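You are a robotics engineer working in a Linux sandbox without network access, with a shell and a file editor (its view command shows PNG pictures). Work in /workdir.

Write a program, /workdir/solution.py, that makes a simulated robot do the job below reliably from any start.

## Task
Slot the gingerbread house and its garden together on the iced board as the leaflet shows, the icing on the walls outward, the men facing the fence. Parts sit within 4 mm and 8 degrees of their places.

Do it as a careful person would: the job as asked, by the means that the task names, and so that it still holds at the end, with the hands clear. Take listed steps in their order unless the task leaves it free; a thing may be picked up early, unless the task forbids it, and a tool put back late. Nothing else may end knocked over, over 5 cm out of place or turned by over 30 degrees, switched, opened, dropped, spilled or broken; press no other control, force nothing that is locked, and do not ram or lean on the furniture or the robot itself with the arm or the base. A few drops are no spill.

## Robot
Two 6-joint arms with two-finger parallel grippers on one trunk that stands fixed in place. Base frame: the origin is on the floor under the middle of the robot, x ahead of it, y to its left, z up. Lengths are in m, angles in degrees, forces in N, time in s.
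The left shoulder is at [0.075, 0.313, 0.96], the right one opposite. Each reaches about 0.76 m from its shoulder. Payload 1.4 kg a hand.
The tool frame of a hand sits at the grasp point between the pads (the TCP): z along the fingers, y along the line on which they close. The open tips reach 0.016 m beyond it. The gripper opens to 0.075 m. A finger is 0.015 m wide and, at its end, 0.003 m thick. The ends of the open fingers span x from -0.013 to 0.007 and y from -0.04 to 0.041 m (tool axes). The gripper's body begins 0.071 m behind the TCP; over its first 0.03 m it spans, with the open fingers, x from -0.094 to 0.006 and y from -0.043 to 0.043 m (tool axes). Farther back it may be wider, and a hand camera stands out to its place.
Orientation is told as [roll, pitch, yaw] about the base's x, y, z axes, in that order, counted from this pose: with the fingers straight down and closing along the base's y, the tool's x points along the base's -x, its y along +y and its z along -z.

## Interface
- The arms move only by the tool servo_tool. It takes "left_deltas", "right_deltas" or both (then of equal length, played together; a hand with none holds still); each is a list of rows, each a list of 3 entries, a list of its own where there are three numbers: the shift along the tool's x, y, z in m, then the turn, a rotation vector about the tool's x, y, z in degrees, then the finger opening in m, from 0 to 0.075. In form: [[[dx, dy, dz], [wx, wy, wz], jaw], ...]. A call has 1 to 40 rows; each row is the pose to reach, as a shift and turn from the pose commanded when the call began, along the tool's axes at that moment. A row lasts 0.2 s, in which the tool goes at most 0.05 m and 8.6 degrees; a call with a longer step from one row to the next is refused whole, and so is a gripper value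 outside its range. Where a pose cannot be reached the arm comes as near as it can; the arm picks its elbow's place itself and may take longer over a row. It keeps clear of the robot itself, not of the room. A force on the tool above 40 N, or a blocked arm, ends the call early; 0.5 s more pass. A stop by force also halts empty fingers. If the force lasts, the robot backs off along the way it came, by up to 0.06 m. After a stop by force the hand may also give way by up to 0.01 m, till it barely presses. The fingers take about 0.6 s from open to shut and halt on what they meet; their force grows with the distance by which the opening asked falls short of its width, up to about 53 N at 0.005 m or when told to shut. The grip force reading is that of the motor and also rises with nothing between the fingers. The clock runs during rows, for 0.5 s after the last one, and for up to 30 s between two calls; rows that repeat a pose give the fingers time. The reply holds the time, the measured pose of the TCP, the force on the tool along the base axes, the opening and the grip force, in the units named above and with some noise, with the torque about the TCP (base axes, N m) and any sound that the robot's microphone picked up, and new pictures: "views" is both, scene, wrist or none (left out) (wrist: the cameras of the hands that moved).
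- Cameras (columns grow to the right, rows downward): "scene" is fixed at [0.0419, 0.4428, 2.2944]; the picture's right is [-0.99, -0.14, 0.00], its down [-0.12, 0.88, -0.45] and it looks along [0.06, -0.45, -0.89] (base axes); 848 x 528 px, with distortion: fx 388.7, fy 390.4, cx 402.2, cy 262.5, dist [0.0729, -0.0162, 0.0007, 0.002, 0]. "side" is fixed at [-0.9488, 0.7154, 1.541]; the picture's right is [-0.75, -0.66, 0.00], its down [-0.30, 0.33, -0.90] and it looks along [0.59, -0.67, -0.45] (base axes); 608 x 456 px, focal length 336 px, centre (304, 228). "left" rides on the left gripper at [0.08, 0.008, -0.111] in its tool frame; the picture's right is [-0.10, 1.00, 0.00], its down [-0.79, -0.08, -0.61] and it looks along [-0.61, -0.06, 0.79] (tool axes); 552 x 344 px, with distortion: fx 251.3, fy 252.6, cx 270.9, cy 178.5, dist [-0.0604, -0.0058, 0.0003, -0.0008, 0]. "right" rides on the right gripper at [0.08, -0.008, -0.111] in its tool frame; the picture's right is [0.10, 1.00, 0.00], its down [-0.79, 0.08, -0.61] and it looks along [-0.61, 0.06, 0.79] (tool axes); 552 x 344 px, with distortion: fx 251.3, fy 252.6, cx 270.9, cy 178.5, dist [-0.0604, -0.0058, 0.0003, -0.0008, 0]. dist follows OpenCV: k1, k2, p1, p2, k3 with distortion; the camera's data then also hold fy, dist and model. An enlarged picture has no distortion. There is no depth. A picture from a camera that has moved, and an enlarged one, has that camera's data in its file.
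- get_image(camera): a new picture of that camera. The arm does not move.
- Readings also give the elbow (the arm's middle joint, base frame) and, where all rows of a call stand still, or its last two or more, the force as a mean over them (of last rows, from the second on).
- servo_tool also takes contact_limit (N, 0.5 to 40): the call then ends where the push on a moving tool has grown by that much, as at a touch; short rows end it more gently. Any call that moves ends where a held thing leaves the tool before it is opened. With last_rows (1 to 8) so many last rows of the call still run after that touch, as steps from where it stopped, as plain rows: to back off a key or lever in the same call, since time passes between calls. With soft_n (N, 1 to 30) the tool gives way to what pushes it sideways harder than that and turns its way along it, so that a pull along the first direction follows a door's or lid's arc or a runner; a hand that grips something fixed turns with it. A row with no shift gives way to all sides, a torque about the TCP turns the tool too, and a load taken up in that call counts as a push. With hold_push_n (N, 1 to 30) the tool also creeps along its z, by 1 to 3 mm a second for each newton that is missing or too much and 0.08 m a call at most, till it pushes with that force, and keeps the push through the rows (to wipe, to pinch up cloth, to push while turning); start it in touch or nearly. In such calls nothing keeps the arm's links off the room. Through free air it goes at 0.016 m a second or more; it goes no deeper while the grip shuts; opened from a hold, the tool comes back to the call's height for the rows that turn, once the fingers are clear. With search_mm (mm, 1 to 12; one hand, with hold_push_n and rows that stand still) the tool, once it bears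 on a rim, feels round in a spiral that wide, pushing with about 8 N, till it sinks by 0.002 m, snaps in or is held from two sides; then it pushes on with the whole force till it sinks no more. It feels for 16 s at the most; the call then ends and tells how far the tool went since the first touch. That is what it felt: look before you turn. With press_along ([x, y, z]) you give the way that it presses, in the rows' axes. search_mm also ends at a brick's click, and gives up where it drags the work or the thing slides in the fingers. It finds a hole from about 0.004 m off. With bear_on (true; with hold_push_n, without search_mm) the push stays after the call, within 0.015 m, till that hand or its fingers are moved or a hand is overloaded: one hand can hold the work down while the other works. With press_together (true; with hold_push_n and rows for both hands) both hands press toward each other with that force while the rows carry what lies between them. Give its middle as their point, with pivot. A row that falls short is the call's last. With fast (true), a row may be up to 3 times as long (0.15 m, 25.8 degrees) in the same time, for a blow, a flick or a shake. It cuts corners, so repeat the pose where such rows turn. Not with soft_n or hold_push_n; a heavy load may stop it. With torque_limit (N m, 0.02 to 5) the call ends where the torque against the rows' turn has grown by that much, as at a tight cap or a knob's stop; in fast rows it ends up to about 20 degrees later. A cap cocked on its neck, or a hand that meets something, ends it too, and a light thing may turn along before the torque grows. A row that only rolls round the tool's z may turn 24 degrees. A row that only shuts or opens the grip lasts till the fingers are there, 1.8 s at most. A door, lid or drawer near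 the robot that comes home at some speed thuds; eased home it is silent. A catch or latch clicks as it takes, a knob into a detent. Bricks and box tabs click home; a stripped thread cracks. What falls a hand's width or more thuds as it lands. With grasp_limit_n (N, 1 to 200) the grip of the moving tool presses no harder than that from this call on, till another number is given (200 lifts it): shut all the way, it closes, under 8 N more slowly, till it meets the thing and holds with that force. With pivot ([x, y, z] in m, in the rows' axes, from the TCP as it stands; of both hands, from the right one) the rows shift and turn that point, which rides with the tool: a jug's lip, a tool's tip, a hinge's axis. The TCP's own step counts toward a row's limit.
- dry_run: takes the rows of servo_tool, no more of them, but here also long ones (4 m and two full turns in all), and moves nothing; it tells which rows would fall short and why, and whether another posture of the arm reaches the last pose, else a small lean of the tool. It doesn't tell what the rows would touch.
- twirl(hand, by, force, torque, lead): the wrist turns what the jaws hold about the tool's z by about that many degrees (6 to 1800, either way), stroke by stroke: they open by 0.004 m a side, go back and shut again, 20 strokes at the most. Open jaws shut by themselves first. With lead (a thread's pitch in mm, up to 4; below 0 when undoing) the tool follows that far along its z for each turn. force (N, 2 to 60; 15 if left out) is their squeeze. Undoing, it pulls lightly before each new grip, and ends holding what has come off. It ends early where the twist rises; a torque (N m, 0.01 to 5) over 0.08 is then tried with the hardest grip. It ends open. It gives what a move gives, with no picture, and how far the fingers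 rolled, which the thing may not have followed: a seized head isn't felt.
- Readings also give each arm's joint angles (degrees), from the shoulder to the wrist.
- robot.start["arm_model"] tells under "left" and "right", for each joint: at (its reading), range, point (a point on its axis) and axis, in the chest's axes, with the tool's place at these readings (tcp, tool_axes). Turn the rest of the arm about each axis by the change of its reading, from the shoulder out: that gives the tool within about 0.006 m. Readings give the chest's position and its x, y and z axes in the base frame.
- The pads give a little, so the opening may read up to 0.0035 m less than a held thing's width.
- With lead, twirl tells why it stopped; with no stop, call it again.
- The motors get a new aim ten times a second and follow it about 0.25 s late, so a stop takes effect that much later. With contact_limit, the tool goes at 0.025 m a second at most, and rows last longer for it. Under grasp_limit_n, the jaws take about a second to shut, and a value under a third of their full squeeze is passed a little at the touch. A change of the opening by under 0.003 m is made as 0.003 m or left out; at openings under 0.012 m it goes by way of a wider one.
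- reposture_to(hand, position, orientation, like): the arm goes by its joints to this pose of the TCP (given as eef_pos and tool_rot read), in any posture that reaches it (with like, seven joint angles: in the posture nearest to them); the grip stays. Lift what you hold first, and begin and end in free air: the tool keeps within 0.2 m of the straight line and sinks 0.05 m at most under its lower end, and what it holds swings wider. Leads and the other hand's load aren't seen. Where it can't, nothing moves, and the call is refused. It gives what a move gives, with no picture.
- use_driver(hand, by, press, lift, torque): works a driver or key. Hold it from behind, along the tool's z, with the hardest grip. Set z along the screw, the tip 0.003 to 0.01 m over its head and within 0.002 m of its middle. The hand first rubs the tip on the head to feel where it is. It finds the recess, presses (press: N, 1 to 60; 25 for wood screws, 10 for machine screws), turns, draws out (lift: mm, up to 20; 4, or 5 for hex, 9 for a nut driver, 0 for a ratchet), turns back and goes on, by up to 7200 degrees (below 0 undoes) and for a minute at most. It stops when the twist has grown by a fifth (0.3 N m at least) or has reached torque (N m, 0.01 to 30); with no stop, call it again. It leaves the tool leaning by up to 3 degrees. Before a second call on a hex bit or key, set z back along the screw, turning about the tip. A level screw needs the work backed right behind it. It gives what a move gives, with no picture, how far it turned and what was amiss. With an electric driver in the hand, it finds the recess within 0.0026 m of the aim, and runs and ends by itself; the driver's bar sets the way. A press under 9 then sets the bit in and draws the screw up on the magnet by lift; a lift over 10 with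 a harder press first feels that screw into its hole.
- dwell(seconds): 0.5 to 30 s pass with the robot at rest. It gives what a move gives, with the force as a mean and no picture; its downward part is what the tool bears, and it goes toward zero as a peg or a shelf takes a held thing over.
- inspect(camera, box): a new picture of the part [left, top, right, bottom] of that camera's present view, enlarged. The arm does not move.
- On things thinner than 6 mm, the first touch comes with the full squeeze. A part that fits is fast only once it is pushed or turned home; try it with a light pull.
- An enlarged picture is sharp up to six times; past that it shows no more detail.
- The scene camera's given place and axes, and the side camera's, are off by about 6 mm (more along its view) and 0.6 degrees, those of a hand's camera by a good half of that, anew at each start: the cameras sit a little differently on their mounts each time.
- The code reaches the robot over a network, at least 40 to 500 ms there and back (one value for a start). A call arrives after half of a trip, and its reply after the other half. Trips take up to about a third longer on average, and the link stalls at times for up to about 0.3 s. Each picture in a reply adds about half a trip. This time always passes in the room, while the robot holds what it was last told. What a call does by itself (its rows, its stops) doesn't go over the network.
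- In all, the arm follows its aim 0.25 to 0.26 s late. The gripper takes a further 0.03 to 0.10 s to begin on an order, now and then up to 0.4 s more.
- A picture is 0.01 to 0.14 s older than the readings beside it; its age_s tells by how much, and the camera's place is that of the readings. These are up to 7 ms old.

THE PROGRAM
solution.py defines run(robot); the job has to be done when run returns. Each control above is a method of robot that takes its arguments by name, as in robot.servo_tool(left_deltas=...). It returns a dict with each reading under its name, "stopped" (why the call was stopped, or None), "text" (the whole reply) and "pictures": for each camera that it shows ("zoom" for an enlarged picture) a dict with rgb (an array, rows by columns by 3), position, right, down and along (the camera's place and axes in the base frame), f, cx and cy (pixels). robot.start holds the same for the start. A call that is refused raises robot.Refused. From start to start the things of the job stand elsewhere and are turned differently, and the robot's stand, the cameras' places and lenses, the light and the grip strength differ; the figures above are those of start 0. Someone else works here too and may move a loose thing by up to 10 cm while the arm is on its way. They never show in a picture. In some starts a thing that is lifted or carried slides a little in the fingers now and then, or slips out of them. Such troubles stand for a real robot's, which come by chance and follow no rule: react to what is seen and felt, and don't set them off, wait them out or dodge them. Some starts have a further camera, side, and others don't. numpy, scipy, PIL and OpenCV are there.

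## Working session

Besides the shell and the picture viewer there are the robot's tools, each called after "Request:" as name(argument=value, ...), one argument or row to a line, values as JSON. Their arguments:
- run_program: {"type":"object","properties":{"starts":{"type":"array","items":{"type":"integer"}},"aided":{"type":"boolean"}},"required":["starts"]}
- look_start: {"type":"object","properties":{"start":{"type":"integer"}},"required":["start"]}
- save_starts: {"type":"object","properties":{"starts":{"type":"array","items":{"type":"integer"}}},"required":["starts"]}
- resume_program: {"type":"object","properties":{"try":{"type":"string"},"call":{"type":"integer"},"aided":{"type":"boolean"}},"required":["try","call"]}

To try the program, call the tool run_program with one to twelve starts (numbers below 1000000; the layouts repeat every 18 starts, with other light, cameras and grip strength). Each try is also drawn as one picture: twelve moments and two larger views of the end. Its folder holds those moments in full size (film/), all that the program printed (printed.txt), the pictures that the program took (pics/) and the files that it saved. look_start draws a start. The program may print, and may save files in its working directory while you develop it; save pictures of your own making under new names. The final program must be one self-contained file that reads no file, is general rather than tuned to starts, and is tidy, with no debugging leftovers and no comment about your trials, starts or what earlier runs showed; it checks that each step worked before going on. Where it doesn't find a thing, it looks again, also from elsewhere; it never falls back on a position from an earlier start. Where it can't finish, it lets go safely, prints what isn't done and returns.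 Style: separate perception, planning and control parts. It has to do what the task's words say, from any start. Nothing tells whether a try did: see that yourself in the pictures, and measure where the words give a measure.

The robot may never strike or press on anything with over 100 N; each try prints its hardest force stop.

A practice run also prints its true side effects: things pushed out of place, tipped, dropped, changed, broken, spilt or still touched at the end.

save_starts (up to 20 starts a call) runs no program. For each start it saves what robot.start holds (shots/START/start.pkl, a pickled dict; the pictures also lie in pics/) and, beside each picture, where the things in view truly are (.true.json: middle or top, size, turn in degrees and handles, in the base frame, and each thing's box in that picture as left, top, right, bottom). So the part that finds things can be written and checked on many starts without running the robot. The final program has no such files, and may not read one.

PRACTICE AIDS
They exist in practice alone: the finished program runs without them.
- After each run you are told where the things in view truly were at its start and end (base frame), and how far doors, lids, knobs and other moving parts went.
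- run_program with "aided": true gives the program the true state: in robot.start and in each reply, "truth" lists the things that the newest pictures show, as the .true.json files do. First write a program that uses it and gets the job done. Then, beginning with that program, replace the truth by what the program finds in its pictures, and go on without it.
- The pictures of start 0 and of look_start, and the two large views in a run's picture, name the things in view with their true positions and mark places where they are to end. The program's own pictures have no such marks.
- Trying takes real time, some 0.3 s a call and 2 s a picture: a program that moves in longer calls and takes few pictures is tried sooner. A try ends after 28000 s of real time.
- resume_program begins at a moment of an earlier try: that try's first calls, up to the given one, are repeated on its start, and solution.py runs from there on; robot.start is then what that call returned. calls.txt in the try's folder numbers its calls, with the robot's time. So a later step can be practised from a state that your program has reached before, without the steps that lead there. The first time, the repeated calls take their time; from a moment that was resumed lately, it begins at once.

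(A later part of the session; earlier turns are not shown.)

```bash
cd /workdir && cat src/b_robot.py src/c_perception.py
```

```text
# ======================================================================================
# The robot: links of an arm, and the shape of a gripper
# ======================================================================================
# Joints: base turn, shoulder, elbow, wrist pitch, wrist yaw, roll. `side` is 1 for left, -1 for right.

SIDES = {"left": 1, "right": -1}
ARM_BASE = np.array([0.06, 0.3, 0.96])
SHOULDER_OUT, UPPER_ARM, WRIST, HAND_LENGTH, TCP_OUT = 0.02, 0.264, 0.074, 0.1663, 0.044
FOREARM, FOREARM_BEND = np.hypot(0.245, 0.06), np.arctan2(0.06, 0.245)
JOINT_RANGE = np.array([[-148, 173], [-88, 118], [26, 175], [-88, 88], [2, 178], [-118, 118]]) * DEG
CAMERA_MOUNTS = {"left": from_step([0.08, 0.008, -0.11, -0.4965, -0.546, 1.6025]),
                 "right": from_step([0.08, -0.008, -0.11, -0.5335, -0.483, 1.416])}
WIDE_OPEN = 0.075
RELEASE = 0.009
TABLE_HEIGHT = ARM_BASE[2] - 0.22


def dot(a, b):
    return (a * b).sum(-1)


def arm_plane(azimuth):
    """The level directions along the arm and across it."""
    cos, sin = np.cos(azimuth), np.sin(azimuth)
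    return np.stack([cos, sin, 0 * cos], -1), np.stack([-sin, cos, 0 * cos], -1)


def tool_pose(side, joints):
    """Pose of the tool for one set of joint angles or for an array of them."""
    turn, shoulder, elbow, pitch, yaw, roll = (np.asarray(joints)[..., k, None] for k in range(6))
    out, across = arm_plane(-side * turn[..., 0])
    fore, lean, swing = shoulder + elbow - FOREARM_BEND, np.pi - shoulder - elbow - pitch, side * (yaw - np.pi / 2)
    down = np.sin(lean) * out - np.cos(lean) * UP
    wrist = (ARM_BASE * [1, side, 1] + (SHOULDER_OUT + UPPER_ARM * np.sin(shoulder) + FOREARM * np.sin(fore)) * out
             + (UPPER_ARM * np.cos(shoulder) + FOREARM * np.cos(fore)) * UP + WRIST * down)
    z = np.cos(swing) * down + np.sin(swing) * across
    back = -np.cos(lean) * out - np.sin(lean) * UP
    x = np.cos(roll) * back - side * np.sin(roll) * np.cross(z, back)
    T = np.zeros(z.shape[:-1] + (4, 4))
    T[..., :3, :] = np.stack([x, np.cross(z, x), z, wrist + HAND_LENGTH * z + TCP_OUT * x], -1)
    T[..., 3, 3] = 1
    return T


def forearm(side, joints):
    """Points along the arm from the elbow to the hand, for one set of joint angles or for an array of them."""
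    turn, shoulder, elbow, pitch = (np.asarray(joints)[..., k, None] for k in range(4))
    out, fore, lean = arm_plane(-side * turn[..., 0])[0], shoulder + elbow - FOREARM_BEND, shoulder + elbow + pitch
    at_elbow = ARM_BASE * [1, side, 1] + SHOULDER_OUT * out + UPPER_ARM * (np.sin(shoulder) * out + np.cos(shoulder) * UP)
    at_wrist = at_elbow + FOREARM * (np.sin(fore) * out + np.cos(fore) * UP)
    at_hand = at_wrist + WRIST * (np.sin(lean) * out + np.cos(lean) * UP)
    return np.concatenate([np.linspace(at_elbow, at_wrist, 6, axis=-2), at_hand[..., None, :]], -2)


def joint_angles(side, T):
    """Joint angles for one pose of the tool or for an array of them. Out of reach, the arm is straight."""
    x, z = T[..., :3, 0], T[..., :3, 2]
    wrist = T[..., :3, 3] - HAND_LENGTH * z - TCP_OUT * x - ARM_BASE * [1, side, 1]
    azimuth = np.arctan2(wrist[..., 1], wrist[..., 0])
    out, across = arm_plane(azimuth)
    lean = np.arctan2(dot(z, out), -z[..., 2])
    far = dot(wrist, out) - SHOULDER_OUT - WRIST * np.sin(lean)
    high = wrist[..., 2] + WRIST * np.cos(lean)
    bend = np.arccos(np.clip((far ** 2 + high ** 2 - UPPER_ARM ** 2 - FOREARM ** 2) / (2 * UPPER_ARM * FOREARM), -1, 1))
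    shoulder = np.arctan2(far, high) - np.arctan2(FOREARM * np.sin(bend), UPPER_ARM + FOREARM * np.cos(bend))
    elbow = bend + FOREARM_BEND
    back = -np.cos(lean)[..., None] * out - np.sin(lean)[..., None] * UP
    return np.stack([-side * azimuth, shoulder, elbow, np.pi - shoulder - elbow - lean,
                     np.pi / 2 + side * np.arcsin(np.clip(dot(z, across), -1, 1)),
                     -side * np.arctan2(dot(x, np.cross(z, back)), dot(x, back))], -1)


def joint_margin(joints):
    """Degrees by which the joints keep off their stops, and the elbow off the straight arm."""
    stops = np.minimum(joints - JOINT_RANGE[:, 0], JOINT_RANGE[:, 1] - joints).min(-1)
    return np.minimum(stops, (joints[..., 2] - FOREARM_BEND) / 2 - 6 * DEG) / DEG


def jacobian(side, joints):
    """Shift and turn of the tool, in its own axes, for a unit turn of each joint."""
    here = tool_pose(side, joints)
    return np.array([gap(here, T) for T in tool_pose(side, joints + np.eye(6) * 1e-5)]).T / 1e-5


# A finger (mm, tool frame): the x of its flat front, its thickness by z, and the x of its back by z.
FINGER_FRONT, FINGER_END = 5.4, 13.7
FINGER_THICKNESS = [(2.9, FINGER_END), (2.9, 12), (7.6, -14), (14.4, -30), (22.7, -50), (23.3, -58), (23.3, -66)]
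FINGER_BACK = [(-6.6, FINGER_END), (-9.4, 10), (-18.1, 0), (-27.9, -15), (-37.4, -30), (-48.5, -45), (-72, -55),
               (-94, -66)]


def finger_shape(side):
    """The two faces of a finger that make its outline for the hand's camera, with its pad at y = 0."""
    front = [(0, -66), (0, FINGER_END), *((side * y, z) for y, z in FINGER_THICKNESS)]
    pad = [(FINGER_FRONT, -66), (FINGER_FRONT, FINGER_END), *FINGER_BACK]
    return Shape(Prism(front, [], "x", FINGER_FRONT - 0.2, FINGER_FRONT, BLACK),
                 Prism(pad, [], "y", min(0, side * 0.2), max(0, side * 0.2), BLACK))


FINGERS = {side: finger_shape(side) for side in (-1, 1)}
FINGER_HULL = [(-9, FINGER_END), (-94, -64)]
GRIPPER = Shape(Prism([(FINGER_FRONT, -66), (FINGER_FRONT, FINGER_END), *FINGER_BACK], [], "y", -11, 11, BLACK),
                Prism([(8, -50), (8, -110), (-8, -110), (-8, -280), (-80, -280), (-80, -110), (-94, -110), (-94, -60),
                       (-60, -50)], [], "y", -45, 45, BLACK),
                Prism(rectangle(85, -122, 46, 48), [], "y", -32, 32, BLACK), spacing=10)
TRUNK = Body("trunk", Shape(Prism(rectangle(40, 0, 250, 900), [], "z", 790, 862, BLACK),
                            *(Prism(arc(60, y, 55, 0, 315, 8), [], "z", 862, 1020, BLACK) for y in (-300, 300)),
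                            Prism(rectangle(-40, 0, 140, 140), [], "z", 0, 1500, BLACK), spacing=200))


def box_points(low, high, spacing):
    axes = [np.linspace(a, b, int(np.ceil((b - a) / spacing)) + 1) for a, b in zip(low, high)]
    grid = np.stack(np.meshgrid(*axes), -1).reshape(-1, 3)
    return grid[((grid == low) | (grid == high)).any(1)]


@functools.lru_cache
def gripper_points(opening):
    """Points over the outside of the fingers, the gripper's body and its camera."""
    parts = [box_points((-94, -45, -110), (8, 45, -70), 15), box_points((-80, -38, -200), (-8, 38, -110), 24),
             box_points((62, -32, -146), (108, 32, -98), 12)]
    for z in (16, 12, 8, 4, 0, -5, -10, -16, -22, -29, -36, -44, -52, -60):
        thick, back = (np.interp(-z, [-p[1] for p in line], [p[0] for p in line])
                       for line in (FINGER_THICKNESS, FINGER_HULL))
        ring = box_points((back, 0, z), (FINGER_FRONT + 1, thick, z), 6 if z > -20 else 10) + [0, opening / MM / 2, 0]
        parts += [ring, ring * [1, -1, 1]]
    return np.vstack(parts) * MM


# ======================================================================================
# Perception
# ======================================================================================

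def rising(value, low, high):
    return np.clip((value - low) / (high - low), 0, 1)


def colour_share(rgb, colour):
    """How much (0 to 1) white-balanced pixels look like a colour of the kit."""
    red, green, blue = (np.log(rgb[..., k] + 6) for k in range(3))
    warm, yellow = red - green, green - blue
    if colour == GINGER:
        return rising(warm, 0.3, 0.46) * rising(yellow, 0.15, 0.35)
    if colour == RED:
        return rising(warm, 0.5, 0.8) * rising(-yellow, -0.35, -0.15)
    if colour == GREEN:
        return rising(-warm, 0.05, 0.3) * rising(yellow, 0.0, 0.2)
    if colour == WOOD:
        return rising(-warm, -0.3, -0.2) * rising(yellow, 0.1, 0.2)
    if colour == BLACK:
        return rising(-green, -np.log(110), -np.log(70)) * rising(-np.abs(red - blue), -0.5, -0.25)
    if colour == CANDY:
        return rising(-yellow, -0.24, -0.12) * rising(red, np.log(60), np.log(90)) * rising(warm, -0.2, -0.1)
    return rising(-np.abs(red - blue), -0.32, -0.18) * rising(green, np.log(80), np.log(120))


class Picture:
    """One image with its lens. `camera` is a frame with x to the right, y down and z along the view."""

    def __init__(self, data, camera, balance=(1.0, 1.0, 1.0)):
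        self.camera = camera
        self.rgb = np.asarray(data["rgb"], np.float32) * np.asarray(balance, np.float32)
        self.height, self.width = self.rgb.shape[:2]
        self.focal = np.array([data["f"], data.get("fy", data["f"])])
        self.centre = np.array([data["cx"], data["cy"]])
        self.dist = np.array(data.get("dist", np.zeros(5)))
        self.blocked = np.zeros((self.height, self.width), np.uint8)
        self._shares = {}

    @staticmethod
    def reported_pose(data):
        T = np.eye(4)
        T[:3, :3] = Rotation.from_matrix(np.array([data["right"], data["down"], data["along"]]).T).as_matrix()
        T[:3, 3] = data["position"]
        return T

    def pixels(self, local):
        """Pixels of points given in the camera's frame; far outside the picture if they are not in front."""
        flat = local[..., :2] / np.maximum(local[..., 2:], 1e-3)
        x, y = flat[..., 0], flat[..., 1]
        k1, k2, p1, p2, k3 = self.dist
        r = np.minimum(x * x + y * y, 2.5)
        gain = 1 + r * (k1 + r * (k2 + r * k3))
        bent = np.stack([x * gain + 2 * p1 * x * y + p2 * (r + 2 * x * x),
                         y * gain + 2 * p2 * x * y + p1 * (r + 2 * y * y)], -1)
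        return np.where((r < 2.5)[..., None], self.centre + self.focal * bent, -1e4)

    def project(self, points):
        return self.pixels(apply(inverse(self.camera.world), points))

    def shows(self, pixels, border=3):
        inside = ((pixels > border) & (pixels < np.array([self.width, self.height]) - border)).all(-1)
        columns, rows = np.moveaxis(np.where(inside[..., None], pixels, 0).astype(int), -1, 0)
        return inside & (self.blocked[rows, columns] == 0)

    def hides(self, points, scene):
        return hidden(self.camera.world[:3, 3], points, [body for body in scene if not self.camera.hangs_on(body)])

    def block(self, hand, opening):
        """Leave out what the gripper's body hides and, if their opening is given, what the fingers hide."""
        self.blocked[:] = 0
        front = FINGER_FRONT * MM
        outlines = [[(front, y * MM, z * MM) for y, z in ((-66, -59), (66, -59), (66, -100), (-66, -100))]]
        for side, shape in FINGERS.items() if opening is not None else ():
            face, pad = (prism.starts for prism in shape.prisms)
            outlines += [[(front, y + side * opening / 2, z) for y, z in face],
                         [(x, side * opening / 2, z) for x, z in pad]]
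        for outline in outlines:
            ring = np.array(outline)
            dense = np.linspace(ring, np.roll(ring, -1, 0), 6, axis=1).reshape(-1, 3)
            pixels = self.project(apply(hand.world, dense))
            cv2.fillPoly(self.blocked, [pixels[pixels[:, 0] > -1e4].astype(np.int32)], 1)
        width = 2 * int(self.focal[0] / 110) + 1
        self.blocked = cv2.dilate(self.blocked, np.ones((width, width), np.uint8))

    def sample(self, image, pixels):
        """Values of an image of this picture's size at a two-dimensional array of pixels."""
        return cv2.remap(image, (pixels - 0.5).astype(np.float32), None, cv2.INTER_LINEAR,
                         borderMode=cv2.BORDER_REPLICATE)

    def share(self, colour, blur=0.0):
        """A map of where a colour is; candy is told by its red stripes."""
        if (colour, blur) not in self._shares:
            if blur:
                image = cv2.GaussianBlur(self.share(colour), (0, 0), blur)
            else:
                image = 2 * self.share(RED) if colour == CANDY else colour_share(self.rgb, colour).astype(np.float32)
            self._shares[colour, blur] = image
        return self._shares[colour, blur]


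class Contour:
    """The points of a body's edges that a picture should show, and the picture's edges found beside them.

    Distances in the picture count in `grain`s: a pixel, or half a millimetre on the body where that is more.
    """

    def __init__(self, picture, body, scene, spacing=4.0):
        self.picture, self.body = picture, body
        shape = body.shape
        to_camera = inverse(picture.camera.world) @ body.world
        eye = inverse(to_camera)[:3, 3]
        self.grain = max(1.0, 0.5 * MM * picture.focal[0] / max(np.linalg.norm(eye - shape.box.mean(0)), 0.05))
        view = unit(eye - shape.points)
        facing = np.c_[dot(view, shape.first), dot(view, shape.second)]
        slab = np.isin(shape.colours, (WHITE, WOOD))
        outline = (facing[:, 0] > 0) != (facing[:, 1] > 0)
        crease = (facing > 0.12).all(1) & (dot(shape.first, shape.second) < 0.8) & (shape.colours != CANDY)
        wanted = np.where(slab, (shape.first[:, 2] > 0.9) & (outline | shape.in_hole), outline | crease)

        local = apply(to_camera, shape.points)
        pixels = picture.pixels(local)
        tangent = (picture.pixels(local + shape.along @ to_camera[:3, :3].T * 1e-4) - pixels) / 1e-4
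        scale = np.linalg.norm(tangent, axis=1) / self.grain
        off_corner = np.where(shape.pitch < 2 * shape.to_corner, 1.5, 0.5)
        wanted &= picture.shows(pixels) & (shape.to_corner * scale > off_corner)
        walked = np.cumsum(shape.pitch * scale * wanted / np.where(slab & ~shape.in_hole, 2, 1)) // spacing
        index = np.flatnonzero(wanted & (np.diff(walked, prepend=-1) > 0))

        outward = unit(shape.first[index] + shape.second[index])
        lifted = apply(body.world, shape.points[index] + outward * 0.3 * MM)
        index = index[~picture.hides(lifted, scene)]

        self.points, self.colours = shape.points[index], shape.colours[index]
        self.slab, self.crease = slab[index], (crease & ~slab)[index]
        self.normals = unit(tangent[index][:, ::-1] * [1, -1])
        outward = np.where(self.slab[:, None], shape.second[index], shape.first[index] + shape.second[index])
        beside = picture.pixels(local[index] + outward @ to_camera[:3, :3].T * 1e-4) - pixels[index]
        self.normals *= np.where(dot(beside, self.normals) < 0, -1, 1)[:, None]
        self.found = pixels[index]
        self.strength = np.zeros(len(index))
        self.plain = np.zeros(len(index), bool)

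    def pixels(self):
        return self.picture.project(apply(self.body.world, self.points))

    def misfit(self):
        """Grains by which each found edge lies outside its point."""
        return dot(self.found - self.pixels(), self.normals) / self.grain

    def match(self, reach):
        """Look along each point's normal, up to `reach` grains, for the edge that looks like it."""
        if not len(self.points):
            return
        picture, pixels, reach = self.picture, self.pixels(), round(reach * self.grain)
        offsets = np.arange(-reach - 3, reach + 3.1, 0.5)
        line = pixels[:, None] + self.normals[:, None] * offsets[:, None]
        side = self.normals[:, None, ::-1] * [1, -1]
        profile = sum(picture.sample(picture.rgb, line + side * k) for k in (-1, 0, 1)) / 3
        change = (profile[:, 4:-8] + profile[:, 5:-7] - profile[:, 7:-5] - profile[:, 8:-4]) / 2
        inner, outer = profile[:, 2:-10], profile[:, 10:-2]
        offsets = offsets[6:-6]
        size = np.where(self.slab[:, None], np.maximum(change.mean(2), 0), np.linalg.norm(change, axis=2) / 1.7)
        likeness = np.zeros_like(size)
        for colour in np.unique(self.colours):
            rows = self.colours == colour
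            inside, outside = colour_share(inner[rows], colour), colour_share(outer[rows], colour)
            likeness[rows] = np.where(self.slab[rows, None], 0.4 + 0.6 * inside,
                                      np.where(self.crease[rows, None], 0.6 * inside * outside,
                                               inside * (1 - 0.6 * outside)))
            self.plain[rows] = np.minimum(inside, outside).min(1) > 0.5
        level = np.maximum(inner, outer).mean(2) + 25
        score = likeness * np.tanh(size / level / 0.2) * np.exp(-0.5 * (offsets / reach) ** 2)
        peak = np.zeros(size.shape, bool)
        peak[:, 1:-1] = (size[:, 1:-1] > size[:, :-2]) & (size[:, 1:-1] >= size[:, 2:]) & (size[:, 1:-1] > 3)
        score = np.where(peak & picture.shows(line[:, 6:-6], 1), score, 0)
        rows, best = np.arange(len(score)), np.clip(score.argmax(1), 1, len(offsets) - 2)
        before, at, after = (size[rows, best + k] for k in (-1, 0, 1))
        fine = np.clip(0.5 * (before - after) / np.minimum(before - 2 * at + after, -1e-6), -0.5, 0.5)
        self.found = pixels + self.normals * (offsets[best] + 0.5 * fine)[:, None]
        self.strength = rising(score[rows, best], 0.04, 0.4)

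    def tally(self):
        """How many points of the outline lie on an edge of the right look, and how many should. A miss counts
        for less where the body's own colour lies on both sides; candy without stripes does not count."""
        hits = ((self.strength > 0.1) & (np.abs(self.misfit()) < 1.3))[~self.crease]
        wanted = np.where(self.plain[~self.crease] & ~hits, 0.4, 1).sum()
        if hits.any() and self.colours[0] == CANDY:
            inside = self.pixels() - 2 * self.grain * self.normals
            hits = hits * rising(self.picture.sample(self.picture.share(RED), inside[None]).mean(), 0.04, 0.15)
        return np.array([hits.sum(), wanted])


def hidden(eye, points, scene):
    """Whether some body of the scene lies between the eye and each point."""
    covered = np.zeros(len(points), bool)
    for body in scene if len(points) else ():
        back = inverse(body.world)
        local_eye, local = apply(back, eye), apply(back, points)
        for prism in body.shape.prisms:
            covered |= prism.hides(local_eye, local)
    return covered


def set_poses(poses):
    for node, local in poses.items():
        node.local = local


class Fit:
    """The poses of frames, each within its spread, at which the edges of bodies lie on the edges in pictures.

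    `free` maps each frame that may move to its six standard deviations, in its own axes. The frames are expected
    where they are, and the fit begins there, unless `expected` and `start` give other poses. They stay unmoved.
    """

    def __init__(self, pictures, bodies, free, scene, start=(), expected=(), reaches=(8, 5, 3, 2)):
        self.free, before = list(free), {node: node.local for node in free}
        self.expected = before | dict(expected)
        self.stiffness = np.concatenate([np.maximum(free[node], 1e-7) ** -2.0 for node in self.free])
        set_poses(dict(start))
        for number, reach in enumerate(reaches):
            if number % 2 == 0:
                self.contours = [Contour(picture, body, scene) for picture in pictures for body in bodies]
            for contour in self.contours:
                contour.match(reach)
            for _ in range(3):
                self._step(reach / 4)
        self.tallies = {body: sum(each.tally() for each in self.contours if each.body is body) for body in bodies}
        self.poses, self.score = {node: node.local for node in free}, self.quality()
        set_poses(before)

    def adopt(self, *nodes):
        set_poses({node: self.poses[node] for node in nodes or self.free})

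    def quality(self, *bodies):
        """The share of the outline of these bodies, or of all, that lies on edges; less if little of it shows."""
        hits, points = sum(self.tallies[body] for body in bodies or self.tallies)
        return hits / (points + 5)

    def _step(self, tolerance):
        strain = np.concatenate([gap(self.expected[node], node.local) for node in self.free])
        matrix, vector = np.diag(self.stiffness), -self.stiffness * strain
        for contour in self.contours:
            if len(contour.points):
                misfit, slopes = contour.misfit(), self._slopes(contour)
                weights = contour.strength / (1 + (misfit / tolerance) ** 2) ** 2 / (2 * tolerance) ** 2
                matrix += slopes.T @ (slopes * weights[:, None])
                vector += slopes.T @ (weights * misfit)
        self.covariance = np.linalg.inv(matrix)
        for node, step in zip(self.free, (self.covariance @ vector).reshape(-1, 6)):
            node.local = node.local @ from_step(step)

    def _slopes(self, contour):
        """Grains that each point moves along its normal for a unit step of each free frame."""
        camera = contour.picture.camera
        points = apply(contour.body.world, contour.points)
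        local = apply(inverse(camera.world), points)
        pull = contour.normals * contour.picture.focal / local[:, 2:] / contour.grain
        pull = np.c_[pull, -dot(pull, local[:, :2]) / local[:, 2]] @ camera.world[:3, :3].T
        slopes = np.zeros((len(points), 6 * len(self.free)))
        for k, node in enumerate(self.free):
            sign = int(contour.body.hangs_on(node)) - int(camera.hangs_on(node))
            if sign:
                T = node.world
                slopes[:, 6 * k:6 * k + 6] = sign * np.c_[pull @ T[:3, :3],
                                                          np.cross(points - T[:3, 3], pull) @ T[:3, :3]]
        return slopes


def best_of(fits):
    return max(fits, key=lambda fit: fit.score, default=None)


def steps_to_poses(steps):
    T = np.zeros((len(steps), 4, 4))
    T[:, :3, :3], T[:, :3, 3], T[:, 3, 3] = Rotation.from_rotvec(steps[:, 3:]).as_matrix(), steps[:, :3], 1
    return T


class Search:
    """Rough places of a frame that carries bodies, found by trying many poses on blurred colour maps."""

    def __init__(self, picture, root, bodies, scene, count=160):
        self.picture, self.root = picture, root
        eye = picture.camera.world[:3, 3]
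        rows = []
        for body in bodies:
            shape, T = body.shape, body.world
            view = unit(apply(inverse(T), eye) - shape.points)
            slab = np.isin(shape.colours, (WHITE, WOOD))
            outline = (dot(view, shape.first) > 0) != (dot(view, shape.second) > 0)
            index = np.flatnonzero(np.where(slab, shape.first[:, 2] > 0.9, outline))[::3]
            across = unit(np.cross(shape.along[index], view[index]))
            across *= np.sign(dot(across, shape.first[index] + shape.second[index]))[:, None]
            outward = np.where(slab[index, None], shape.second[index], across) @ T[:3, :3].T
            points = apply(T, shape.points[index])
            free = ~picture.hides(points + outward * 0.5 * MM, scene)
            rows.append(np.c_[points, outward, shape.colours[index]][free])
        rows = np.vstack(rows)
        rows = rows[np.linspace(0, len(rows) - 1, min(count, len(rows))).astype(int)]
        back = inverse(root.world)
        self.points, self.outward = apply(back, rows[:, :3]), rows[:, 3:6] @ back[:3, :3].T
        self.colours = rows[:, 6].astype(int)
        self.metres_per_pixel = np.linalg.norm(rows[:, :3] - eye, axis=1).mean() / picture.focal[0] if len(rows) else 1

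    def score(self, to_camera, size):
        """For each pose of the root in the camera's frame, the mean step in colour across the outline."""
        picture, total = self.picture, 0
        blur = round(size / self.metres_per_pixel * 1.4) / 2
        to_camera = to_camera.astype(np.float32)
        for colour in np.unique(self.colours):
            rows = self.colours == colour
            pair = np.vstack([self.points[rows] + k * size * self.outward[rows] for k in (-1, 1)]).astype(np.float32)
            pixels = picture.pixels(pair @ to_camera[:, :3, :3].transpose(0, 2, 1) + to_camera[:, None, :3, 3])
            inside, outside = np.split(picture.sample(picture.share(colour, blur), pixels), 2, axis=1)
            total = total + ((inside - outside) * np.logical_and(*np.split(picture.shows(pixels), 2, axis=1))).sum(1)
        return total / max(len(self.points), 1)

    def scan(self, reach, turns, size, keep):
        """The best few distinct poses of the root within `reach` of where it is, turned about z by `turns`."""
        offsets = np.arange(-reach, reach + 1e-6, size)
        x, y = (grid.ravel() for grid in np.meshgrid(offsets, offsets))
        steps = [np.c_[x, y, np.zeros((len(x), 3)), np.full(len(x), turn)] for turn in turns]
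        seen = inverse(self.picture.camera.world) @ self.root.world
        scores = np.concatenate([self.score(seen @ steps_to_poses(step), size) for step in steps])
        steps, best = np.vstack(steps), []
        while len(best) < keep and scores.max() > 0:
            best.append(steps[scores.argmax()])
            off = steps - best[-1]
            scores[(np.hypot(off[:, 0], off[:, 1]) < 3.1 * size) & (np.abs(wrap(off[:, 5])) < 25 * DEG)] = 0
        return [self.root.local @ T for T in steps_to_poses(np.reshape(best, (-1, 6)))]

    def refine(self, free, sizes):
        """Poses of the frames in `free`, each within its spread, with the best score nearby. Sizes are in mm."""
        nodes, scale = list(free), np.concatenate(list(free.values()))
        camera, random = self.picture.camera, np.random.default_rng(0)
        mean, cloud = np.zeros(len(scale)), np.eye(len(scale))
        for size in np.repeat(sizes, 3) * MM:
            trials = np.vstack([mean, mean + random.standard_normal((300, len(cloud))) @ cloud])
            root, eye = self.root.world, camera.world
            for node, steps in zip(nodes, np.split(trials * scale, len(nodes), axis=1)):
                change = node.world @ steps_to_poses(steps) @ inverse(node.world)
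                root = change @ root if self.root.hangs_on(node) else root
                eye = change @ eye if camera.hangs_on(node) else eye
            scores = self.score(np.linalg.inv(eye) @ root, size) - 0.002 * dot(trials, trials)
            elite = trials[np.argsort(-scores)[:25]]
            cloud = (elite - (0.6 * elite.mean(0) + 0.4 * mean)) * 1.1 / np.sqrt(len(elite))
            mean = elite.mean(0)
        return {node: node.local @ from_step(step) for node, step in zip(nodes, np.split(mean * scale, len(nodes)))}
```

```bash
cd /workdir && cat src/d_world.py
```

```text
class Estimator:
    """Kalman filter over the arms' joint offsets, the table's height, and the places of the board and the racks."""

    ARM_NOISE = spread(1.3, 0.25)

    def __init__(self, arms, slabs):
        self.arms, self.slabs = arms, slabs
        self.rows = {arm: slice(1 + 6 * k, 7 + 6 * k) for k, arm in enumerate(arms)}
        self.rows.update({slab: slice(13 + 3 * k, 16 + 3 * k) for k, slab in enumerate(slabs)})
        self.state = np.r_[TABLE_HEIGHT, np.zeros(12 + 3 * len(slabs))]
        self.covariance = np.diag(np.r_[0.015, np.full(12, 3 * DEG), np.zeros(3 * len(slabs))] ** 2)

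    @property
    def table(self):
        return self.state[0]

    def _slab_pose(self, state, slab):
        x, y, yaw = state[self.rows[slab]]
        return pose(x, y, state[0] + slab.height, yaw)

    def _expect(self, state, arm, slab):
        """The tool's pose in the slab's frame, and its slopes by the state."""
        poses = [inverse(self._slab_pose(trial, slab)) @ tool_pose(arm.side, arm.links + trial[self.rows[arm]])
                 for trial in np.vstack([state, state + 1e-5 * np.eye(len(state))])]
        return poses[0], np.array([gap(poses[0], T) for T in poses[1:]]).T / 1e-5

    def doubt(self, arm, slab):
        """Six standard deviations of the tool's pose relative to the slab."""
        slopes = self._expect(self.state, arm, slab)[1]
        return np.sqrt(np.diag(slopes @ self.covariance @ slopes.T) + self.ARM_NOISE ** 2)

    def loosen(self, slab, shift, turn):
        """The slab is about where its body is now, but may have moved by so much more."""
        rows = self.rows[slab]
        self.state[rows] = *slab.local[:2, 3], yaw_of(slab.local)
        self.covariance[rows, rows] += np.diag([shift, shift, turn]) ** 2

    def update(self, arm, slab, covariance):
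        """Take in the tool's pose relative to the slab, as a picture has just shown it."""
        seen = inverse(slab.world) @ arm.tool.world
        noise = covariance + np.diag(self.ARM_NOISE ** 2)
        state = self.state
        for number in range(4):
            expected, slopes = self._expect(state, arm, slab)
            surprise = gap(expected, seen) + slopes @ (state - self.state)
            weight = np.linalg.inv(slopes @ self.covariance @ slopes.T + noise)
            if number == 0 and surprise @ weight @ surprise > 22:
                self.loosen(slab, 0.03, 0.2)
                state = self.state
                continue
            gain = self.covariance @ slopes.T @ weight
            state = self.state + gain @ surprise
        self.state, self.covariance = state, self.covariance - gain @ slopes @ self.covariance
        for each in self.slabs:
            each.local = self._slab_pose(state, each)
        for each in self.arms:
            each.offsets = state[self.rows[each]]
            each.reckon()
        arm.correct(slab.world @ seen)


class World:
    """What the robot knows of the things on the table."""

    def __init__(self, arms):
        self.arms = arms
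        self.board = Slab("board", BOARD, 24, BOARD_HANDLES)
        self.racks = {hand: Slab(hand + " rack", RACKS[hand], 17, np.multiply(RACK_HANDLES, [side, 1, 1, 1]))
                      for hand, side in SIDES.items()}
        self.slabs = [self.board, *self.racks.values()]
        self.parts = kit_parts()
        for part in self.parts:
            if part.seat is not None:
                part.parent, part.local = self.racks[part.hand], part.home
        self.estimator = Estimator(list(arms.values()), self.slabs)
        self.front, self.back, self.unseen = 0.3, 0.62, 0.15

    @property
    def table(self):
        return self.estimator.table

    def note_extent(self):
        """All things are found: the table is free between the fronts and the backs of the slabs, and a bit beyond."""
        for slab in self.slabs:
            slab.lay_at = slab.world
        along = np.concatenate([apply(slab.world, slab.shape.sparse)[:, 0] for slab in self.slabs])
        self.front = min(apply(rack.world, rack.shape.sparse)[:, 0].min() for rack in self.racks.values())
        self.back, self.unseen = along.max() + 0.07, 0

    def scene(self):
        return [body for body in self.slabs + self.parts if body.found] + [arm.tool for arm in self.arms.values()]

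    def group(self, slab):
        """The slab and the parts that sit in it."""
        return [slab, *(part for part in self.parts if part.parent is slab and part.seat is not None)]

    def support(self, point):
        """The slab under a point, or None."""
        return next((slab for slab in self.slabs if slab.found and slab.covers(point)), None)

    def floor(self, point):
        slab = self.support(point)
        return self.table + (slab.height if slab else 0)


SURE, LIKELY, DOUBTFUL = 0.8, 0.58, 0.4


class Eyes:
    """Takes pictures with the hands' cameras and brings the world up to date with them."""

    def __init__(self, robot, world):
        self.robot, self.world = robot, world
        self.balance = {arm: np.ones(3) for arm in world.arms.values()}
        self.latest = {}

    def picture(self, arm):
        reply = self.robot.get_image(camera=arm.name)
        self.latest[arm] = self._develop(arm, reply["pictures"][arm.name])
        return self.latest[arm]

    def enlarged(self, arm, points):
        """An enlarged picture of the part of the view that holds the points."""
        whole = self.latest[arm]
        size, pixels = np.array([whole.width, whole.height]), whole.project(points)
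        pixels = np.clip(pixels, 0, size)
        half = size * np.clip(((np.ptp(pixels, axis=0) + 30) / size).max(), 0.22, 0.6) / 2
        centre = np.clip((pixels.min(0) + pixels.max(0)) / 2, half, size - half)
        reply = self.robot.inspect(camera=arm.name, box=[int(v) for v in (*(centre - half), *(centre + half))])
        return self._develop(arm, reply["pictures"]["zoom"])

    def _develop(self, arm, data):
        picture = Picture(data, arm.camera, self.balance[arm])
        picture.block(arm.tool, arm.opening)
        return picture

    def calibrate(self, arm):
        """Find how the camera sits on the hand from the open fingers in the first picture."""
        picture = self.latest[arm] = Picture(self.robot.start["pictures"][arm.name], arm.camera)
        fingers = [Body("finger", FINGERS[side], pose(y=side * arm.opening / 2), arm.tool) for side in (-1, 1)]
        free = {arm.camera: spread(np.array([2.2, 2.2, 5]), 0.2)}
        picture.block(arm.tool, None)
        start = Search(picture, arm.tool, fingers, fingers).refine(free, (3, 1.5))
        Fit([picture], fingers, free, fingers, start, reaches=(5, 3, 2, 2)).adopt()
        picture.block(arm.tool, arm.opening)

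    def balance_on_board(self, arm):
        """Take the board's icing in the latest picture for white."""
        picture, grid = self.latest[arm], box_points((-0.1, -0.07, 0), (0.1, 0.07, 0), 0.01)
        pixels = picture.project(apply(self.world.board.world, grid))
        white = np.median(picture.sample(picture.rgb, pixels[picture.shows(pixels)][None])[0], axis=0)
        self.balance[arm] = self.balance[arm] * white.mean() / white

    def _fit_slab(self, arm, slab, doubt, sizes):
        """Fit the hand's pose to a slab and to what sits in it, after a rough search at these sizes."""
        picture, bodies = self.latest[arm], self.world.group(slab)
        scene, free = list({*self.world.scene(), *bodies}), {arm.tool: doubt}
        start = Search(picture, slab, bodies, scene, 240).refine(free, sizes) if sizes else ()
        start = Fit([picture], bodies, free, scene, start, reaches=(8, 5)).poses
        free |= {part: part.kind.play / (1 if part.fitted else 2) for part in bodies[1:]}
        fit = Fit([picture], bodies, free, scene, start, reaches=(4, 3, 2, 2))
        fit.score = (fit.quality() + fit.quality(slab)) / 2
        return fit

    def _accept(self, arm, slab, fit):
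        fit.adopt(arm.tool)
        self.world.estimator.update(arm, slab, fit.covariance[:6, :6])
        for body in self.world.group(slab):
            body.found = True

    def track(self, arm, slab):
        """Find a slab in the latest picture, near where it was. Returns whether it is there."""
        doubt, fits = self.world.estimator.doubt(arm, slab), []
        for factor, sizes in ((2, ()), (2, (6, 3)), (4, (12, 6, 3))):
            fits.append(self._fit_slab(arm, slab, factor * doubt, sizes))
            if fits[-1].score > SURE:
                break
        fit = best_of(fits)
        if fit.score > LIKELY:
            self._accept(arm, slab, fit)
        return fit.score > LIKELY

    def find(self, arm, slab, reach, turn):
        """Search the latest picture for a slab, so far from where it is thought to be and turned by so much."""
        before, bodies, fits = slab.local, self.world.group(slab), {}
        turns = np.arange(-turn, turn + 1e-6, 12 * DEG)
        for slab.local in Search(self.latest[arm], slab, bodies, bodies).scan(reach, turns, 15 * MM, 4):
            fits[self._fit_slab(arm, slab, spread(20, 4), (12, 6, 3))] = slab.local
        fit = best_of(fits)
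        if fit is None or fit.score < LIKELY + 0.05:
            slab.local = before
            return False
        slab.local = fits[fit]
        self.world.estimator.loosen(slab, 0.1, 0.5)
        self._accept(arm, slab, fit)
        return True

    def locate(self, arm, slab):
        """Take a picture and find a slab in it, also if it has been moved."""
        self.picture(arm)
        return self.track(arm, slab) or self.find(arm, slab, 0.135, 36 * DEG)

    def _fit_lying(self, pictures, part, frame, sizes):
        """Fit a part that hangs on a level frame at the height of what it lies on: flat, or else aslant."""
        scene, fits = list({*self.world.scene(), part}), []
        for free in (spread(np.array([10, 10, 1]), np.array([0.3, 0.3, 10])), spread(9, np.array([8, 8, 10]))):
            start = Search(pictures[0], frame, [part], scene).refine({frame: free}, sizes)
            fits.append(Fit(pictures, [part], {frame: free}, scene, start))
            if fits[0].score > 0.9:
                break
        fits[0].score += 0.07
        return best_of(fits)

    def _level(self, x, y, yaw):
        return pose(x, y, self.world.floor(np.array([x, y, 0])), yaw)

    def _lay(self, part, found):
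        """Take the best of the poses found for a part that lies about, if it is good. Returns whether it is."""
        fit = best_of(found)
        if fit is not None and fit.score > LIKELY + 0.07:
            part.parent, part.local, part.found, part.seat = None, found[fit], True, None
            part.hang_on(self.world.support(part.middle))
        return fit is not None and fit.score > LIKELY + 0.07

    def find_loose(self, arm, part, centre, reach):
        """Search the latest picture for a part that lies about. Returns whether it is there."""
        picture, before, frame, found = self.latest[arm], (part.parent, part.local), Body("frame"), {}
        others = [other.middle for other in self.world.parts if other is not part and other.found]
        for lying in part.kind.lying:
            part.parent, part.local, frame.local = frame, lying, self._level(*centre[:2], 0)
            for T in Search(picture, frame, [part], [part]).scan(reach, part.kind.bearings, 7 * MM, 3):
                frame.local = self._level(*T[:2, 3], yaw_of(T))
                fit = self._fit_lying([picture], part, frame, (6, 3))
                fit.adopt()
                if all(np.linalg.norm(part.middle - other) > 0.015 for other in others):
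                    found[fit] = part.world
        part.parent, part.local = before
        return self._lay(part, found)

    def refit_loose(self, arm, part):
        """Refine the pose of a part that lies about, from the latest picture and an enlarged one."""
        pictures = [self.latest[arm], self.enlarged(arm, apply(part.world, part.shape.sparse))]
        before, now, frame = (part.parent, part.local), part.world, Body("frame")
        lying = max(part.kind.lying, key=lambda T: T[2, :3] @ now[2, :3])
        T = now @ inverse(lying)
        part.parent, part.local, frame.local = frame, lying, self._level(*T[:2, 3], yaw_of(T))
        fit = self._fit_lying(pictures, part, frame, (9, 6, 3))
        found = {fit: fit.poses[frame] @ lying}
        frame.local = T
        fit = Fit(pictures, [part], {frame: spread(6, 6)}, self.world.scene())
        found[fit] = fit.poses[frame] @ lying
        part.parent, part.local = before
        return self._lay(part, found)

    def refit_seated(self, arm, part, closely):
        """Refine the pose of a part in its seat. Looking closely, it is also found if it stands too high or askew."""
        pictures, starts, free = [self.latest[arm]], [part.local], {part: part.kind.play}
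        if closely:
            pictures.append(self.enlarged(arm, apply(part.world, part.shape.sparse)))
            starts += [part.seat @ pose(z=share * min(part.kind.entry, 0.012)) for share in (0.5, 1)]
            free[part] = np.hypot(part.kind.play, spread(np.array([1, 1, 3]), 1) * (part.kind.play > 0))
        fits = [Fit(pictures, [part], free, self.world.scene(), {part: T}, {part: part.seat}) for T in starts]
        fits[0].score += 0.05
        fit = best_of(fits)
        if fit.score > DOUBTFUL:
            fit.adopt()
        return fit.score > DOUBTFUL

    def align(self, arm, watcher, part, slab):
        """Find a slab and how the held part sits in the fingers, from its own hand and from the other one.
        Returns how well the part is seen."""
        viewers = [each for each in (watcher, arm) if each is not None]
        if not any([self.locate(each, slab) for each in viewers]):
            raise Unseen(slab)
        pictures, scene = [self.latest[each] for each in viewers], self.world.scene()
        slip = spread(np.array([0.3, 0.7, 0.3]), np.array([0.8, 0.3, 0.8]))
        if watcher is not None:
            pictures.insert(0, self.enlarged(watcher, apply(part.world, part.shape.sparse)))
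            slip = spread(np.array([5, 0.7, 5]), np.array([1, 6, 1.5]))
        fits = [Fit(pictures, [part], {arm.hold: slip}, scene)]
        fits[0].score += 0.05
        for factor, sizes in ((1, (5, 3)), (2.5, (9, 5, 3))) if watcher is not None else ():
            if best_of(fits).score < SURE:
                start = Search(pictures[0], arm.hold, [part], scene).refine({arm.hold: factor * slip}, sizes)
                fits.append(Fit(pictures, [part], {arm.hold: slip}, scene, start))
        seen, group = best_of(fits), self.world.group(slab)
        trusted = seen.score > DOUBTFUL
        free = {each.tool: self.world.estimator.doubt(each, slab) for each in viewers}
        free |= {arm.hold: slip * trusted} | {each: each.kind.play for each in group[1:]}
        fit = Fit(pictures, [part, *group] if trusted else group, free, scene, seen.poses if trusted else (),
                  {each: each.seat for each in group[1:]}, (3, 2))
        fit.adopt(arm.hold, *(each for each in part.rests_on if each in group and fit.quality(each) > LIKELY))
        for each in viewers:
            each.correct(fit.poses[each.tool])
        return seen.score
```

```bash
cd /workdir && cat src/e_planning.py
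```

```text
# ======================================================================================
# Planning
# ======================================================================================

TRAVEL_ROOM = 0.025
BERTHS = {GRIPPER: 0.04, TRUNK.shape: 0.012}
# The arms reach every slot of a rack at this x or nearer, and of the board when it lies about like this.
RACK_X, RIGHT_RACK_Y = 0.5, -0.33
BOARD_X, BOARD_Y, BOARD_YAW = 0.35, -0.05, -72 * DEG


class Planner:
    """Chooses grips, viewpoints and routes that the arms can reach and that keep clear of everything."""

    def __init__(self, world):
        self.world = world
        self.hands = [arm.tool for arm in world.arms.values()]

    def room(self, points, skip=(), more=()):
        """How far each point is from the nearest thing, the table or the back of the work area; 4 cm at most."""
        world, flat = self.world, points.reshape(-1, 3)
        height = flat[:, 2] - world.table
        room = np.minimum(height - world.unseen, world.back + height / 4 - flat[:, 0]).clip(max=0.04)
        for body in [*world.scene(), TRUNK, *more]:
            if body not in skip:
                local, (low, high) = apply(inverse(body.world), flat), body.shape.box
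                outside, berth = np.maximum(low - local, local - high), BERTHS.get(body.shape, 0)
                near = np.flatnonzero((outside < room[:, None] + berth).all(1))
                if len(near):
                    distance = outside[near].max(1) if isinstance(body, Slab) else body.shape.distance(local[near])
                    room[near] = np.minimum(room[near], distance - berth)
        return room.reshape(points.shape[:-1])

    def _clear(self, T, opening, lift, skip):
        """The least room that a hand has at a pose and on its way from there along `lift`."""
        poses = shifted(np.array([T] * 3), np.outer([0, 0.4, 1], lift))
        return self.room(apply(poses, gripper_points(opening)), skip + self.hands).min()

    @staticmethod
    def reach_down(part):
        """How high above its grip the hand is clear of a part that it is about to take."""
        return part.shape.box[1, 2] - part.kind.grips[0, 2, 3] + 0.022

    def choose_grip(self, arm, part, goals):
        """The best grip for taking the part and putting it at one of the goals: (score, grip, goal, opening)."""
        kind, grips = part.kind, part.kind.grips
        picks = part.world @ grips
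        pick_lift = UP * self.reach_down(part)
        pick_margin = np.minimum(arm.margin(arm.solve(picks)), arm.margin(arm.solve(shifted(picks, pick_lift))) + 3)
        places = goals[:, None] @ grips
        rise = goals[0, :3, 2] * kind.rise
        place_margin = np.minimum(arm.margin(arm.solve(places)), arm.margin(arm.solve(shifted(places, rise))))
        margin = np.minimum(pick_margin, place_margin)
        lean = np.arccos(np.minimum(-grips[:, 2, 2], 1)) / DEG
        travel = np.abs(arm.solve(places) - arm.solve(picks)).sum(-1)
        off_centre = np.abs(grips[:, 0, 3] - grips[0, 0, 3])
        upright = goals[:, None, :3, 2] @ goals[0, :3, 2]
        score = np.minimum(margin, 16) - 0.12 * lean - 80 * off_centre - 0.5 * travel + 30 * (upright - 1)
        openings, best = {}, None
        for goal, grip in zip(*np.unravel_index(np.argsort(-score, axis=None), score.shape)):
            if margin[goal, grip] < 2 or (best and score[goal, grip] < best[0]):
                continue
            if grip not in openings:
                clear = (width for width in kind.width + np.array([0.024, 0.016, 0.01])
                         if all(self._clear(picks[grip], each, pick_lift, [part]) > kind.room
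                                for each in (kind.width, width)))
                openings[grip] = next(clear, None)
            if openings[grip]:
                room = self._clear(places[goal, grip], kind.width + RELEASE, rise, [part]) - kind.room
                value = score[goal, grip] - 1200 * max(0.005 - room, 0)
                if room > 0 and (not best or value > best[0]):
                    best = value, grips[grip], goals[goal], openings[grip]
        return best

    @staticmethod
    def nearest_goal(arm, part, slab, place):
        """Of the ways in which a held part may sit in a place on a slab, the one that the arm reaches best."""
        goals = place @ part.kind.turns
        tools = slab.world @ goals @ inverse(arm.hold.local @ part.local)
        return goals[np.argmax(np.minimum(arm.margin(arm.solve(tools)), 16) - 10 * tools[:, 2, 2])]

    def choose_slant(self, seating, attempt):
        """The slant at which a held part best enters its opening; at a later attempt the next best that will do."""
        arm, part = seating.arm, seating.part
        hand, skip = self.hand_points(arm), [part, seating.slab, *self.hands, *part.rests_on]

        def ease(slant):
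            poses = np.array([seating.slanted(slant, part.kind.entry + up, 1.25) for up in (0, 0.012)])
            margin, room = arm.margin(arm.solve(poses)).min(), self.room(apply(poses, hand), skip).min()
            seen = np.abs(slant.ways @ seating.held[0, :3]).max(initial=0)
            return min(margin, 10) + min(2 * room / MM, 10) + 4 * seen if margin > 2 and room > 0 else margin - 30
        ranked = sorted(((ease(slant), number) for number, slant in enumerate(part.kind.slants)), reverse=True)
        usable = [number for value, number in ranked if value > ranked[0][0] - 8]
        return part.kind.slants[usable[attempt % len(usable)]]

    def working_place(self, slab):
        """The way to a place at which the arms reach all of a slab, or None if they do so where it lies."""
        world, (x, y, z), yaw = self.world, slab.world[:3, 3], yaw_of(slab.world)
        if slab is not world.board:
            aside = max(RIGHT_RACK_Y, slab.lay_at[1, 3] - 0.035) if slab is world.racks["right"] else y
            return None if x < RACK_X + 0.025 and y < aside + 0.025 else [pose(min(x, RACK_X), min(y, aside), z, yaw)]
        racks = list(world.racks.values())
        middles = np.linspace(*(rack.world[:3, 3] for rack in racks), 200)
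        middles[:, 0], middles[:, 2] = max(BOARD_X, world.front + 0.01), z
        free = np.min([rack.shape.distance(apply(inverse(rack.world), middles)) for rack in racks], axis=0)
        middle = middles[np.argmax(np.minimum(free, 0.178) - 0.05 * np.abs(middles[:, 1] - BOARD_Y))]
        if -0.015 < x - middle[0] < 0.025 and abs(y - middle[1]) < 0.025 and abs(wrap(yaw - BOARD_YAW)) < 4 * DEG:
            return None
        return [pose(*middle, turn) for turn in (yaw, BOARD_YAW)]

    @staticmethod
    def stages(slab, way):
        """Poses of a slab, a short step apart, from where it lies through the poses of a way."""
        poses = [slab.world]
        for goal in way:
            start = poses[-1]
            shift, turn = goal[:3, 3] - start[:3, 3], wrap(yaw_of(goal) - yaw_of(start))
            count = 1 + int(max(np.linalg.norm(shift) / 0.015, abs(turn) / (8 * DEG)))
            poses += [pose(*(start[:3, 3] + shift * k / count), yaw_of(start) + turn * k / count)
                      for k in range(1, count + 1)]
        return np.array(poses)

    def in_the_way(self, slab, stages):
        """The loose things that sliding a slab would push, drag or set rolling."""
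        things = []
        for part in self.world.parts:
            if part.found and part.seat is None and part.parent in (None, *self.world.slabs) and not self.at_home(part):
                rides = part.shape is ROOF and part.parent is slab and part.world[2, 2] > np.cos(4 * DEG)
                local = apply(np.linalg.inv(stages), apply(part.world, part.shape.sparse))[..., :2]
                outside = np.maximum(slab.shape.box[0, :2] - local, local - slab.shape.box[1, :2]).max(-1)
                if outside.min() < 0.015 and not rides:
                    things.append(part)
        return things

    def at_home(self, part):
        home = self.world.racks[part.hand].world @ part.home @ part.kind.turns
        return min(np.abs(gap(T, part.world) / spread(8, 10)).max() for T in home) < 1

    def choose_handle(self, slab, stages):
        """An arm, its grip on a slab, the width and opening for it, and how many of the stages it can reach."""
        options = []
        for x, y, width, tips in slab.handles:
            opening = width + (0.005 if tips < 0 else 0.02)
            if tips > 0 and self.room(apply(slab.world, np.array([[x, y, tips]])), [slab])[0] > 0:
                continue
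            for heading in (0, np.pi):
                for lean in np.arange(-45, 46, 7.5) * DEG:
                    grip = pose(x, y, 0, heading) @ pose(pitch=lean) @ FINGERS_DOWN
                    grip[2, 3] = tips - apply(grip, gripper_points(opening))[:, 2].min()
                    for arm in (each for each in self.world.arms.values() if each.load is None):
                        poses = stages @ grip
                        margins = np.minimum(*(arm.margin(arm.solve(shifted(poses, UP * up))) for up in (0, 0.05)))
                        count = int(np.cumprod(margins > 6).sum())
                        if count > min(3, len(stages) - 1):
                            off_centre = np.linalg.norm([x, y] - slab.shape.box[:, :2].mean(0))
                            score = (100 * count / len(stages) + min(margins[:count].min(), 20) - 0.15 * abs(lean) / DEG
                                     - 60 * off_centre + 100 * width)
                            options.append((score, arm, grip, width, opening, count))
        for _, arm, grip, width, opening, count in sorted(options, key=lambda option: -option[0]):
            riders = [body for body in self.world.scene() if body.hangs_on(slab)]
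            if self._clear(stages[0] @ grip, opening, UP * 0.05, [slab]) > 0.002 and all(
                    self._clear(T @ grip, opening, UP * 0.05, riders) > 0.004 for T in stages[:count:3]):
                return arm, grip, width, opening, count
        raise Setback(f"no hand gets a hold on the {slab.name}")

    def choose_showing(self, arm):
        """Joint angles at which the held part hangs clear over the front of the board and faces the other hand."""
        x, y, z = self.world.board.world[:3, 3] + [-0.05, 0.07 * arm.side, 0]
        poses = np.array([pose(x, y, z + up, -arm.side * turn * DEG, -lean * DEG) @ FINGERS_DOWN
                          for up in (0.12, 0.15, 0.18, 0.21) for lean in (10, 25, 40) for turn in (0, 25)])
        room = self.room(apply(poses, self.hand_points(arm)), [arm.load, *self.hands]).min(1)
        return arm.solve(poses[np.argmax(np.minimum(arm.margin(arm.solve(poses)), 12) + 600 * room)])

    def choose_view(self, arm, lens, points, distance, along=UP, used=(), avoid=(), backdrop=None):
        """Joint angles from which the camera sees most of the points, from about this distance, from a new side,
        as nearly as may be along a line, and with enough of a slab as a backdrop."""
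        random, count, centre = np.random.default_rng(len(used)), 8000, points.mean(0)
        angles = random.uniform([-25, -60, -180], [25, 25, 180], (count, 3))
        poses = np.array([FINGERS_DOWN] * count)
        poses[:, :3, :3] = Rotation.from_euler("xyz", angles, degrees=True).as_matrix() @ FINGERS_DOWN[:3, :3]
        rays = unit(random.uniform([-0.6, -0.5, 1], [0.6, 0, 1], (count, 3))) * distance
        aims = apply(arm.camera.local, rays * random.uniform(0.8, 1.2, (count, 1)))
        poses[:, :3, 3] = centre - (poses[:, :3, :3] @ aims[..., None])[..., 0]
        other = next(each for each in self.world.arms.values() if each is not arm)
        poses = poses[(arm.margin(arm.solve(poses)) > 7) & (arm.side * (poses[:, 1, 3] - other.tool.world[1, 3]) > 0.07)]
        poses = poses[self.apart(arm, arm.solve(poses)) > 0.04]
        hand, skip = self.hand_points(arm), [arm.tool, arm.load]
        poses = poses[self.room(apply(poses, hand[::12]), skip, avoid).min(1, initial=1) > TRAVEL_ROOM]
        joints, cameras = arm.solve(poses), poses @ arm.camera.local
        sight = unit(centre - cameras[:, :3, 3])

        def shown(targets):
            return lens.shows(lens.pixels(apply(np.linalg.inv(cameras), targets)), 15)
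        seen = shown(points)
        score = 0.5 * np.abs(sight @ along) - 0.03 * np.abs(joints - arm.joints).sum(1) - (sight[:, 2] > -0.4)
        if backdrop is not None:
            score += 0.7 * rising(shown(apply(backdrop.world, backdrop.shape.sparse)).mean(1), 0.1, 0.6)
        for earlier in used:
            score -= 0.5 * rising(sight @ unit(centre - earlier), np.cos(25 * DEG), 1)
        blockers = [body for body in self.world.scene()
                    if body not in (arm.tool, other.load) and not isinstance(body, Slab)]
        order = np.argsort(-score - seen.mean(1))[:300]
        score = [score[k] + (seen[k] & ~hidden(cameras[k, :3, 3], points, blockers)).mean() for k in order]
        for k in order[np.argsort(score)[::-1]]:
            if self.room(apply(poses[k], hand), skip, avoid).min() > TRAVEL_ROOM:
                return joints[k]
        raise Setback("there is no place to look from")

    def apart(self, arm, joints):
        """For an array of joint angles, about how much room there is between the arm and the other one."""
        def spine(side, joints):
            hand = apply(tool_pose(side, joints), np.array([[-44, 0, -130], [-44, 0, -80], [85, 0, -122]]) * MM)
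            return np.concatenate([forearm(side, joints), hand], -2)
        other = next(each for each in self.world.arms.values() if each is not arm)
        offsets = spine(arm.side, joints)[:, :, None] - spine(other.side, other.joints)
        return np.linalg.norm(offsets, axis=-1).min((1, 2), initial=1) - 0.09

    @staticmethod
    def hand_points(arm):
        """Points over the gripper and over what it holds, in the tool's frame."""
        points = gripper_points(max(arm.jaw, arm.opening))[::2]
        if arm.load is None:
            return points
        return np.vstack([points, apply(arm.hold.local @ arm.load.local, arm.load.shape.sparse)])

    def route(self, arm, goal):
        """Joint angles, a set for each row, that lead to the goal over everything in the way."""
        ends, points = np.array([arm.joints, goal]), self.hand_points(arm)
        skip = [arm.load, arm.tool]
        poses = tool_pose(arm.side, ends)
        at_ends = apply(poses, points)
        room_at_ends = self.room(at_ends, skip)
        inward = unit((ARM_BASE * [1, arm.side, 1] - poses[:, :3, 3]) * [1, 1, 0])
        detours = [(0, 0, 0), (4, 0, 0), (3, 5, 0), (9, 0, 0), (6, 0, 5), (12, 0, 3), (10, 0, 9)]
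        best = -np.inf, None, False
        for pair in sorted(((a, b) for a in detours for b in detours), key=np.sum):
            up, back, near = np.array(pair).T[..., None] / 100
            over = arm.within_range(joint_angles(arm.side, shifted(poses, up * UP - back * poses[:, :3, 2] + near * inward)))
            path = self._rows(arm, [ends[0], *over, ends[1]])
            along = apply(tool_pose(arm.side, np.vstack([path, (path[1:] + path[:-1]) / 2])), points)
            room = self.room(along, skip)
            wanted = (room_at_ends[:, None] + 0.3 * np.linalg.norm(along - at_ends[:, None], axis=-1)).min(0)
            slack = (room - np.minimum(wanted, TRAVEL_ROOM)).min()
            if slack > best[0]:
                best = slack, path, room.min() > min(room_at_ends.min(), 0.004) - 0.002
            if slack > -0.002:
                break
        if not best[2]:
            raise Setback("there is no clear way")
        return best[1]

    @staticmethod
    def _rows(arm, corners):
        rows = []
        for start, end in zip(corners, corners[1:]):
            poses = tool_pose(arm.side, np.linspace(start, end, 9))
            steps = np.array([gap(A, B) for A, B in zip(poses, poses[1:])])
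            count = 8 * max(np.linalg.norm(steps[:, :3], axis=1).max() / 0.03,
                            np.linalg.norm(steps[:, 3:], axis=1).max() / (6.5 * DEG))
            rows += list(np.linspace(start, end, int(count + 0.95) + 1)[1:])
        return np.array(rows + [corners[-1]])
```

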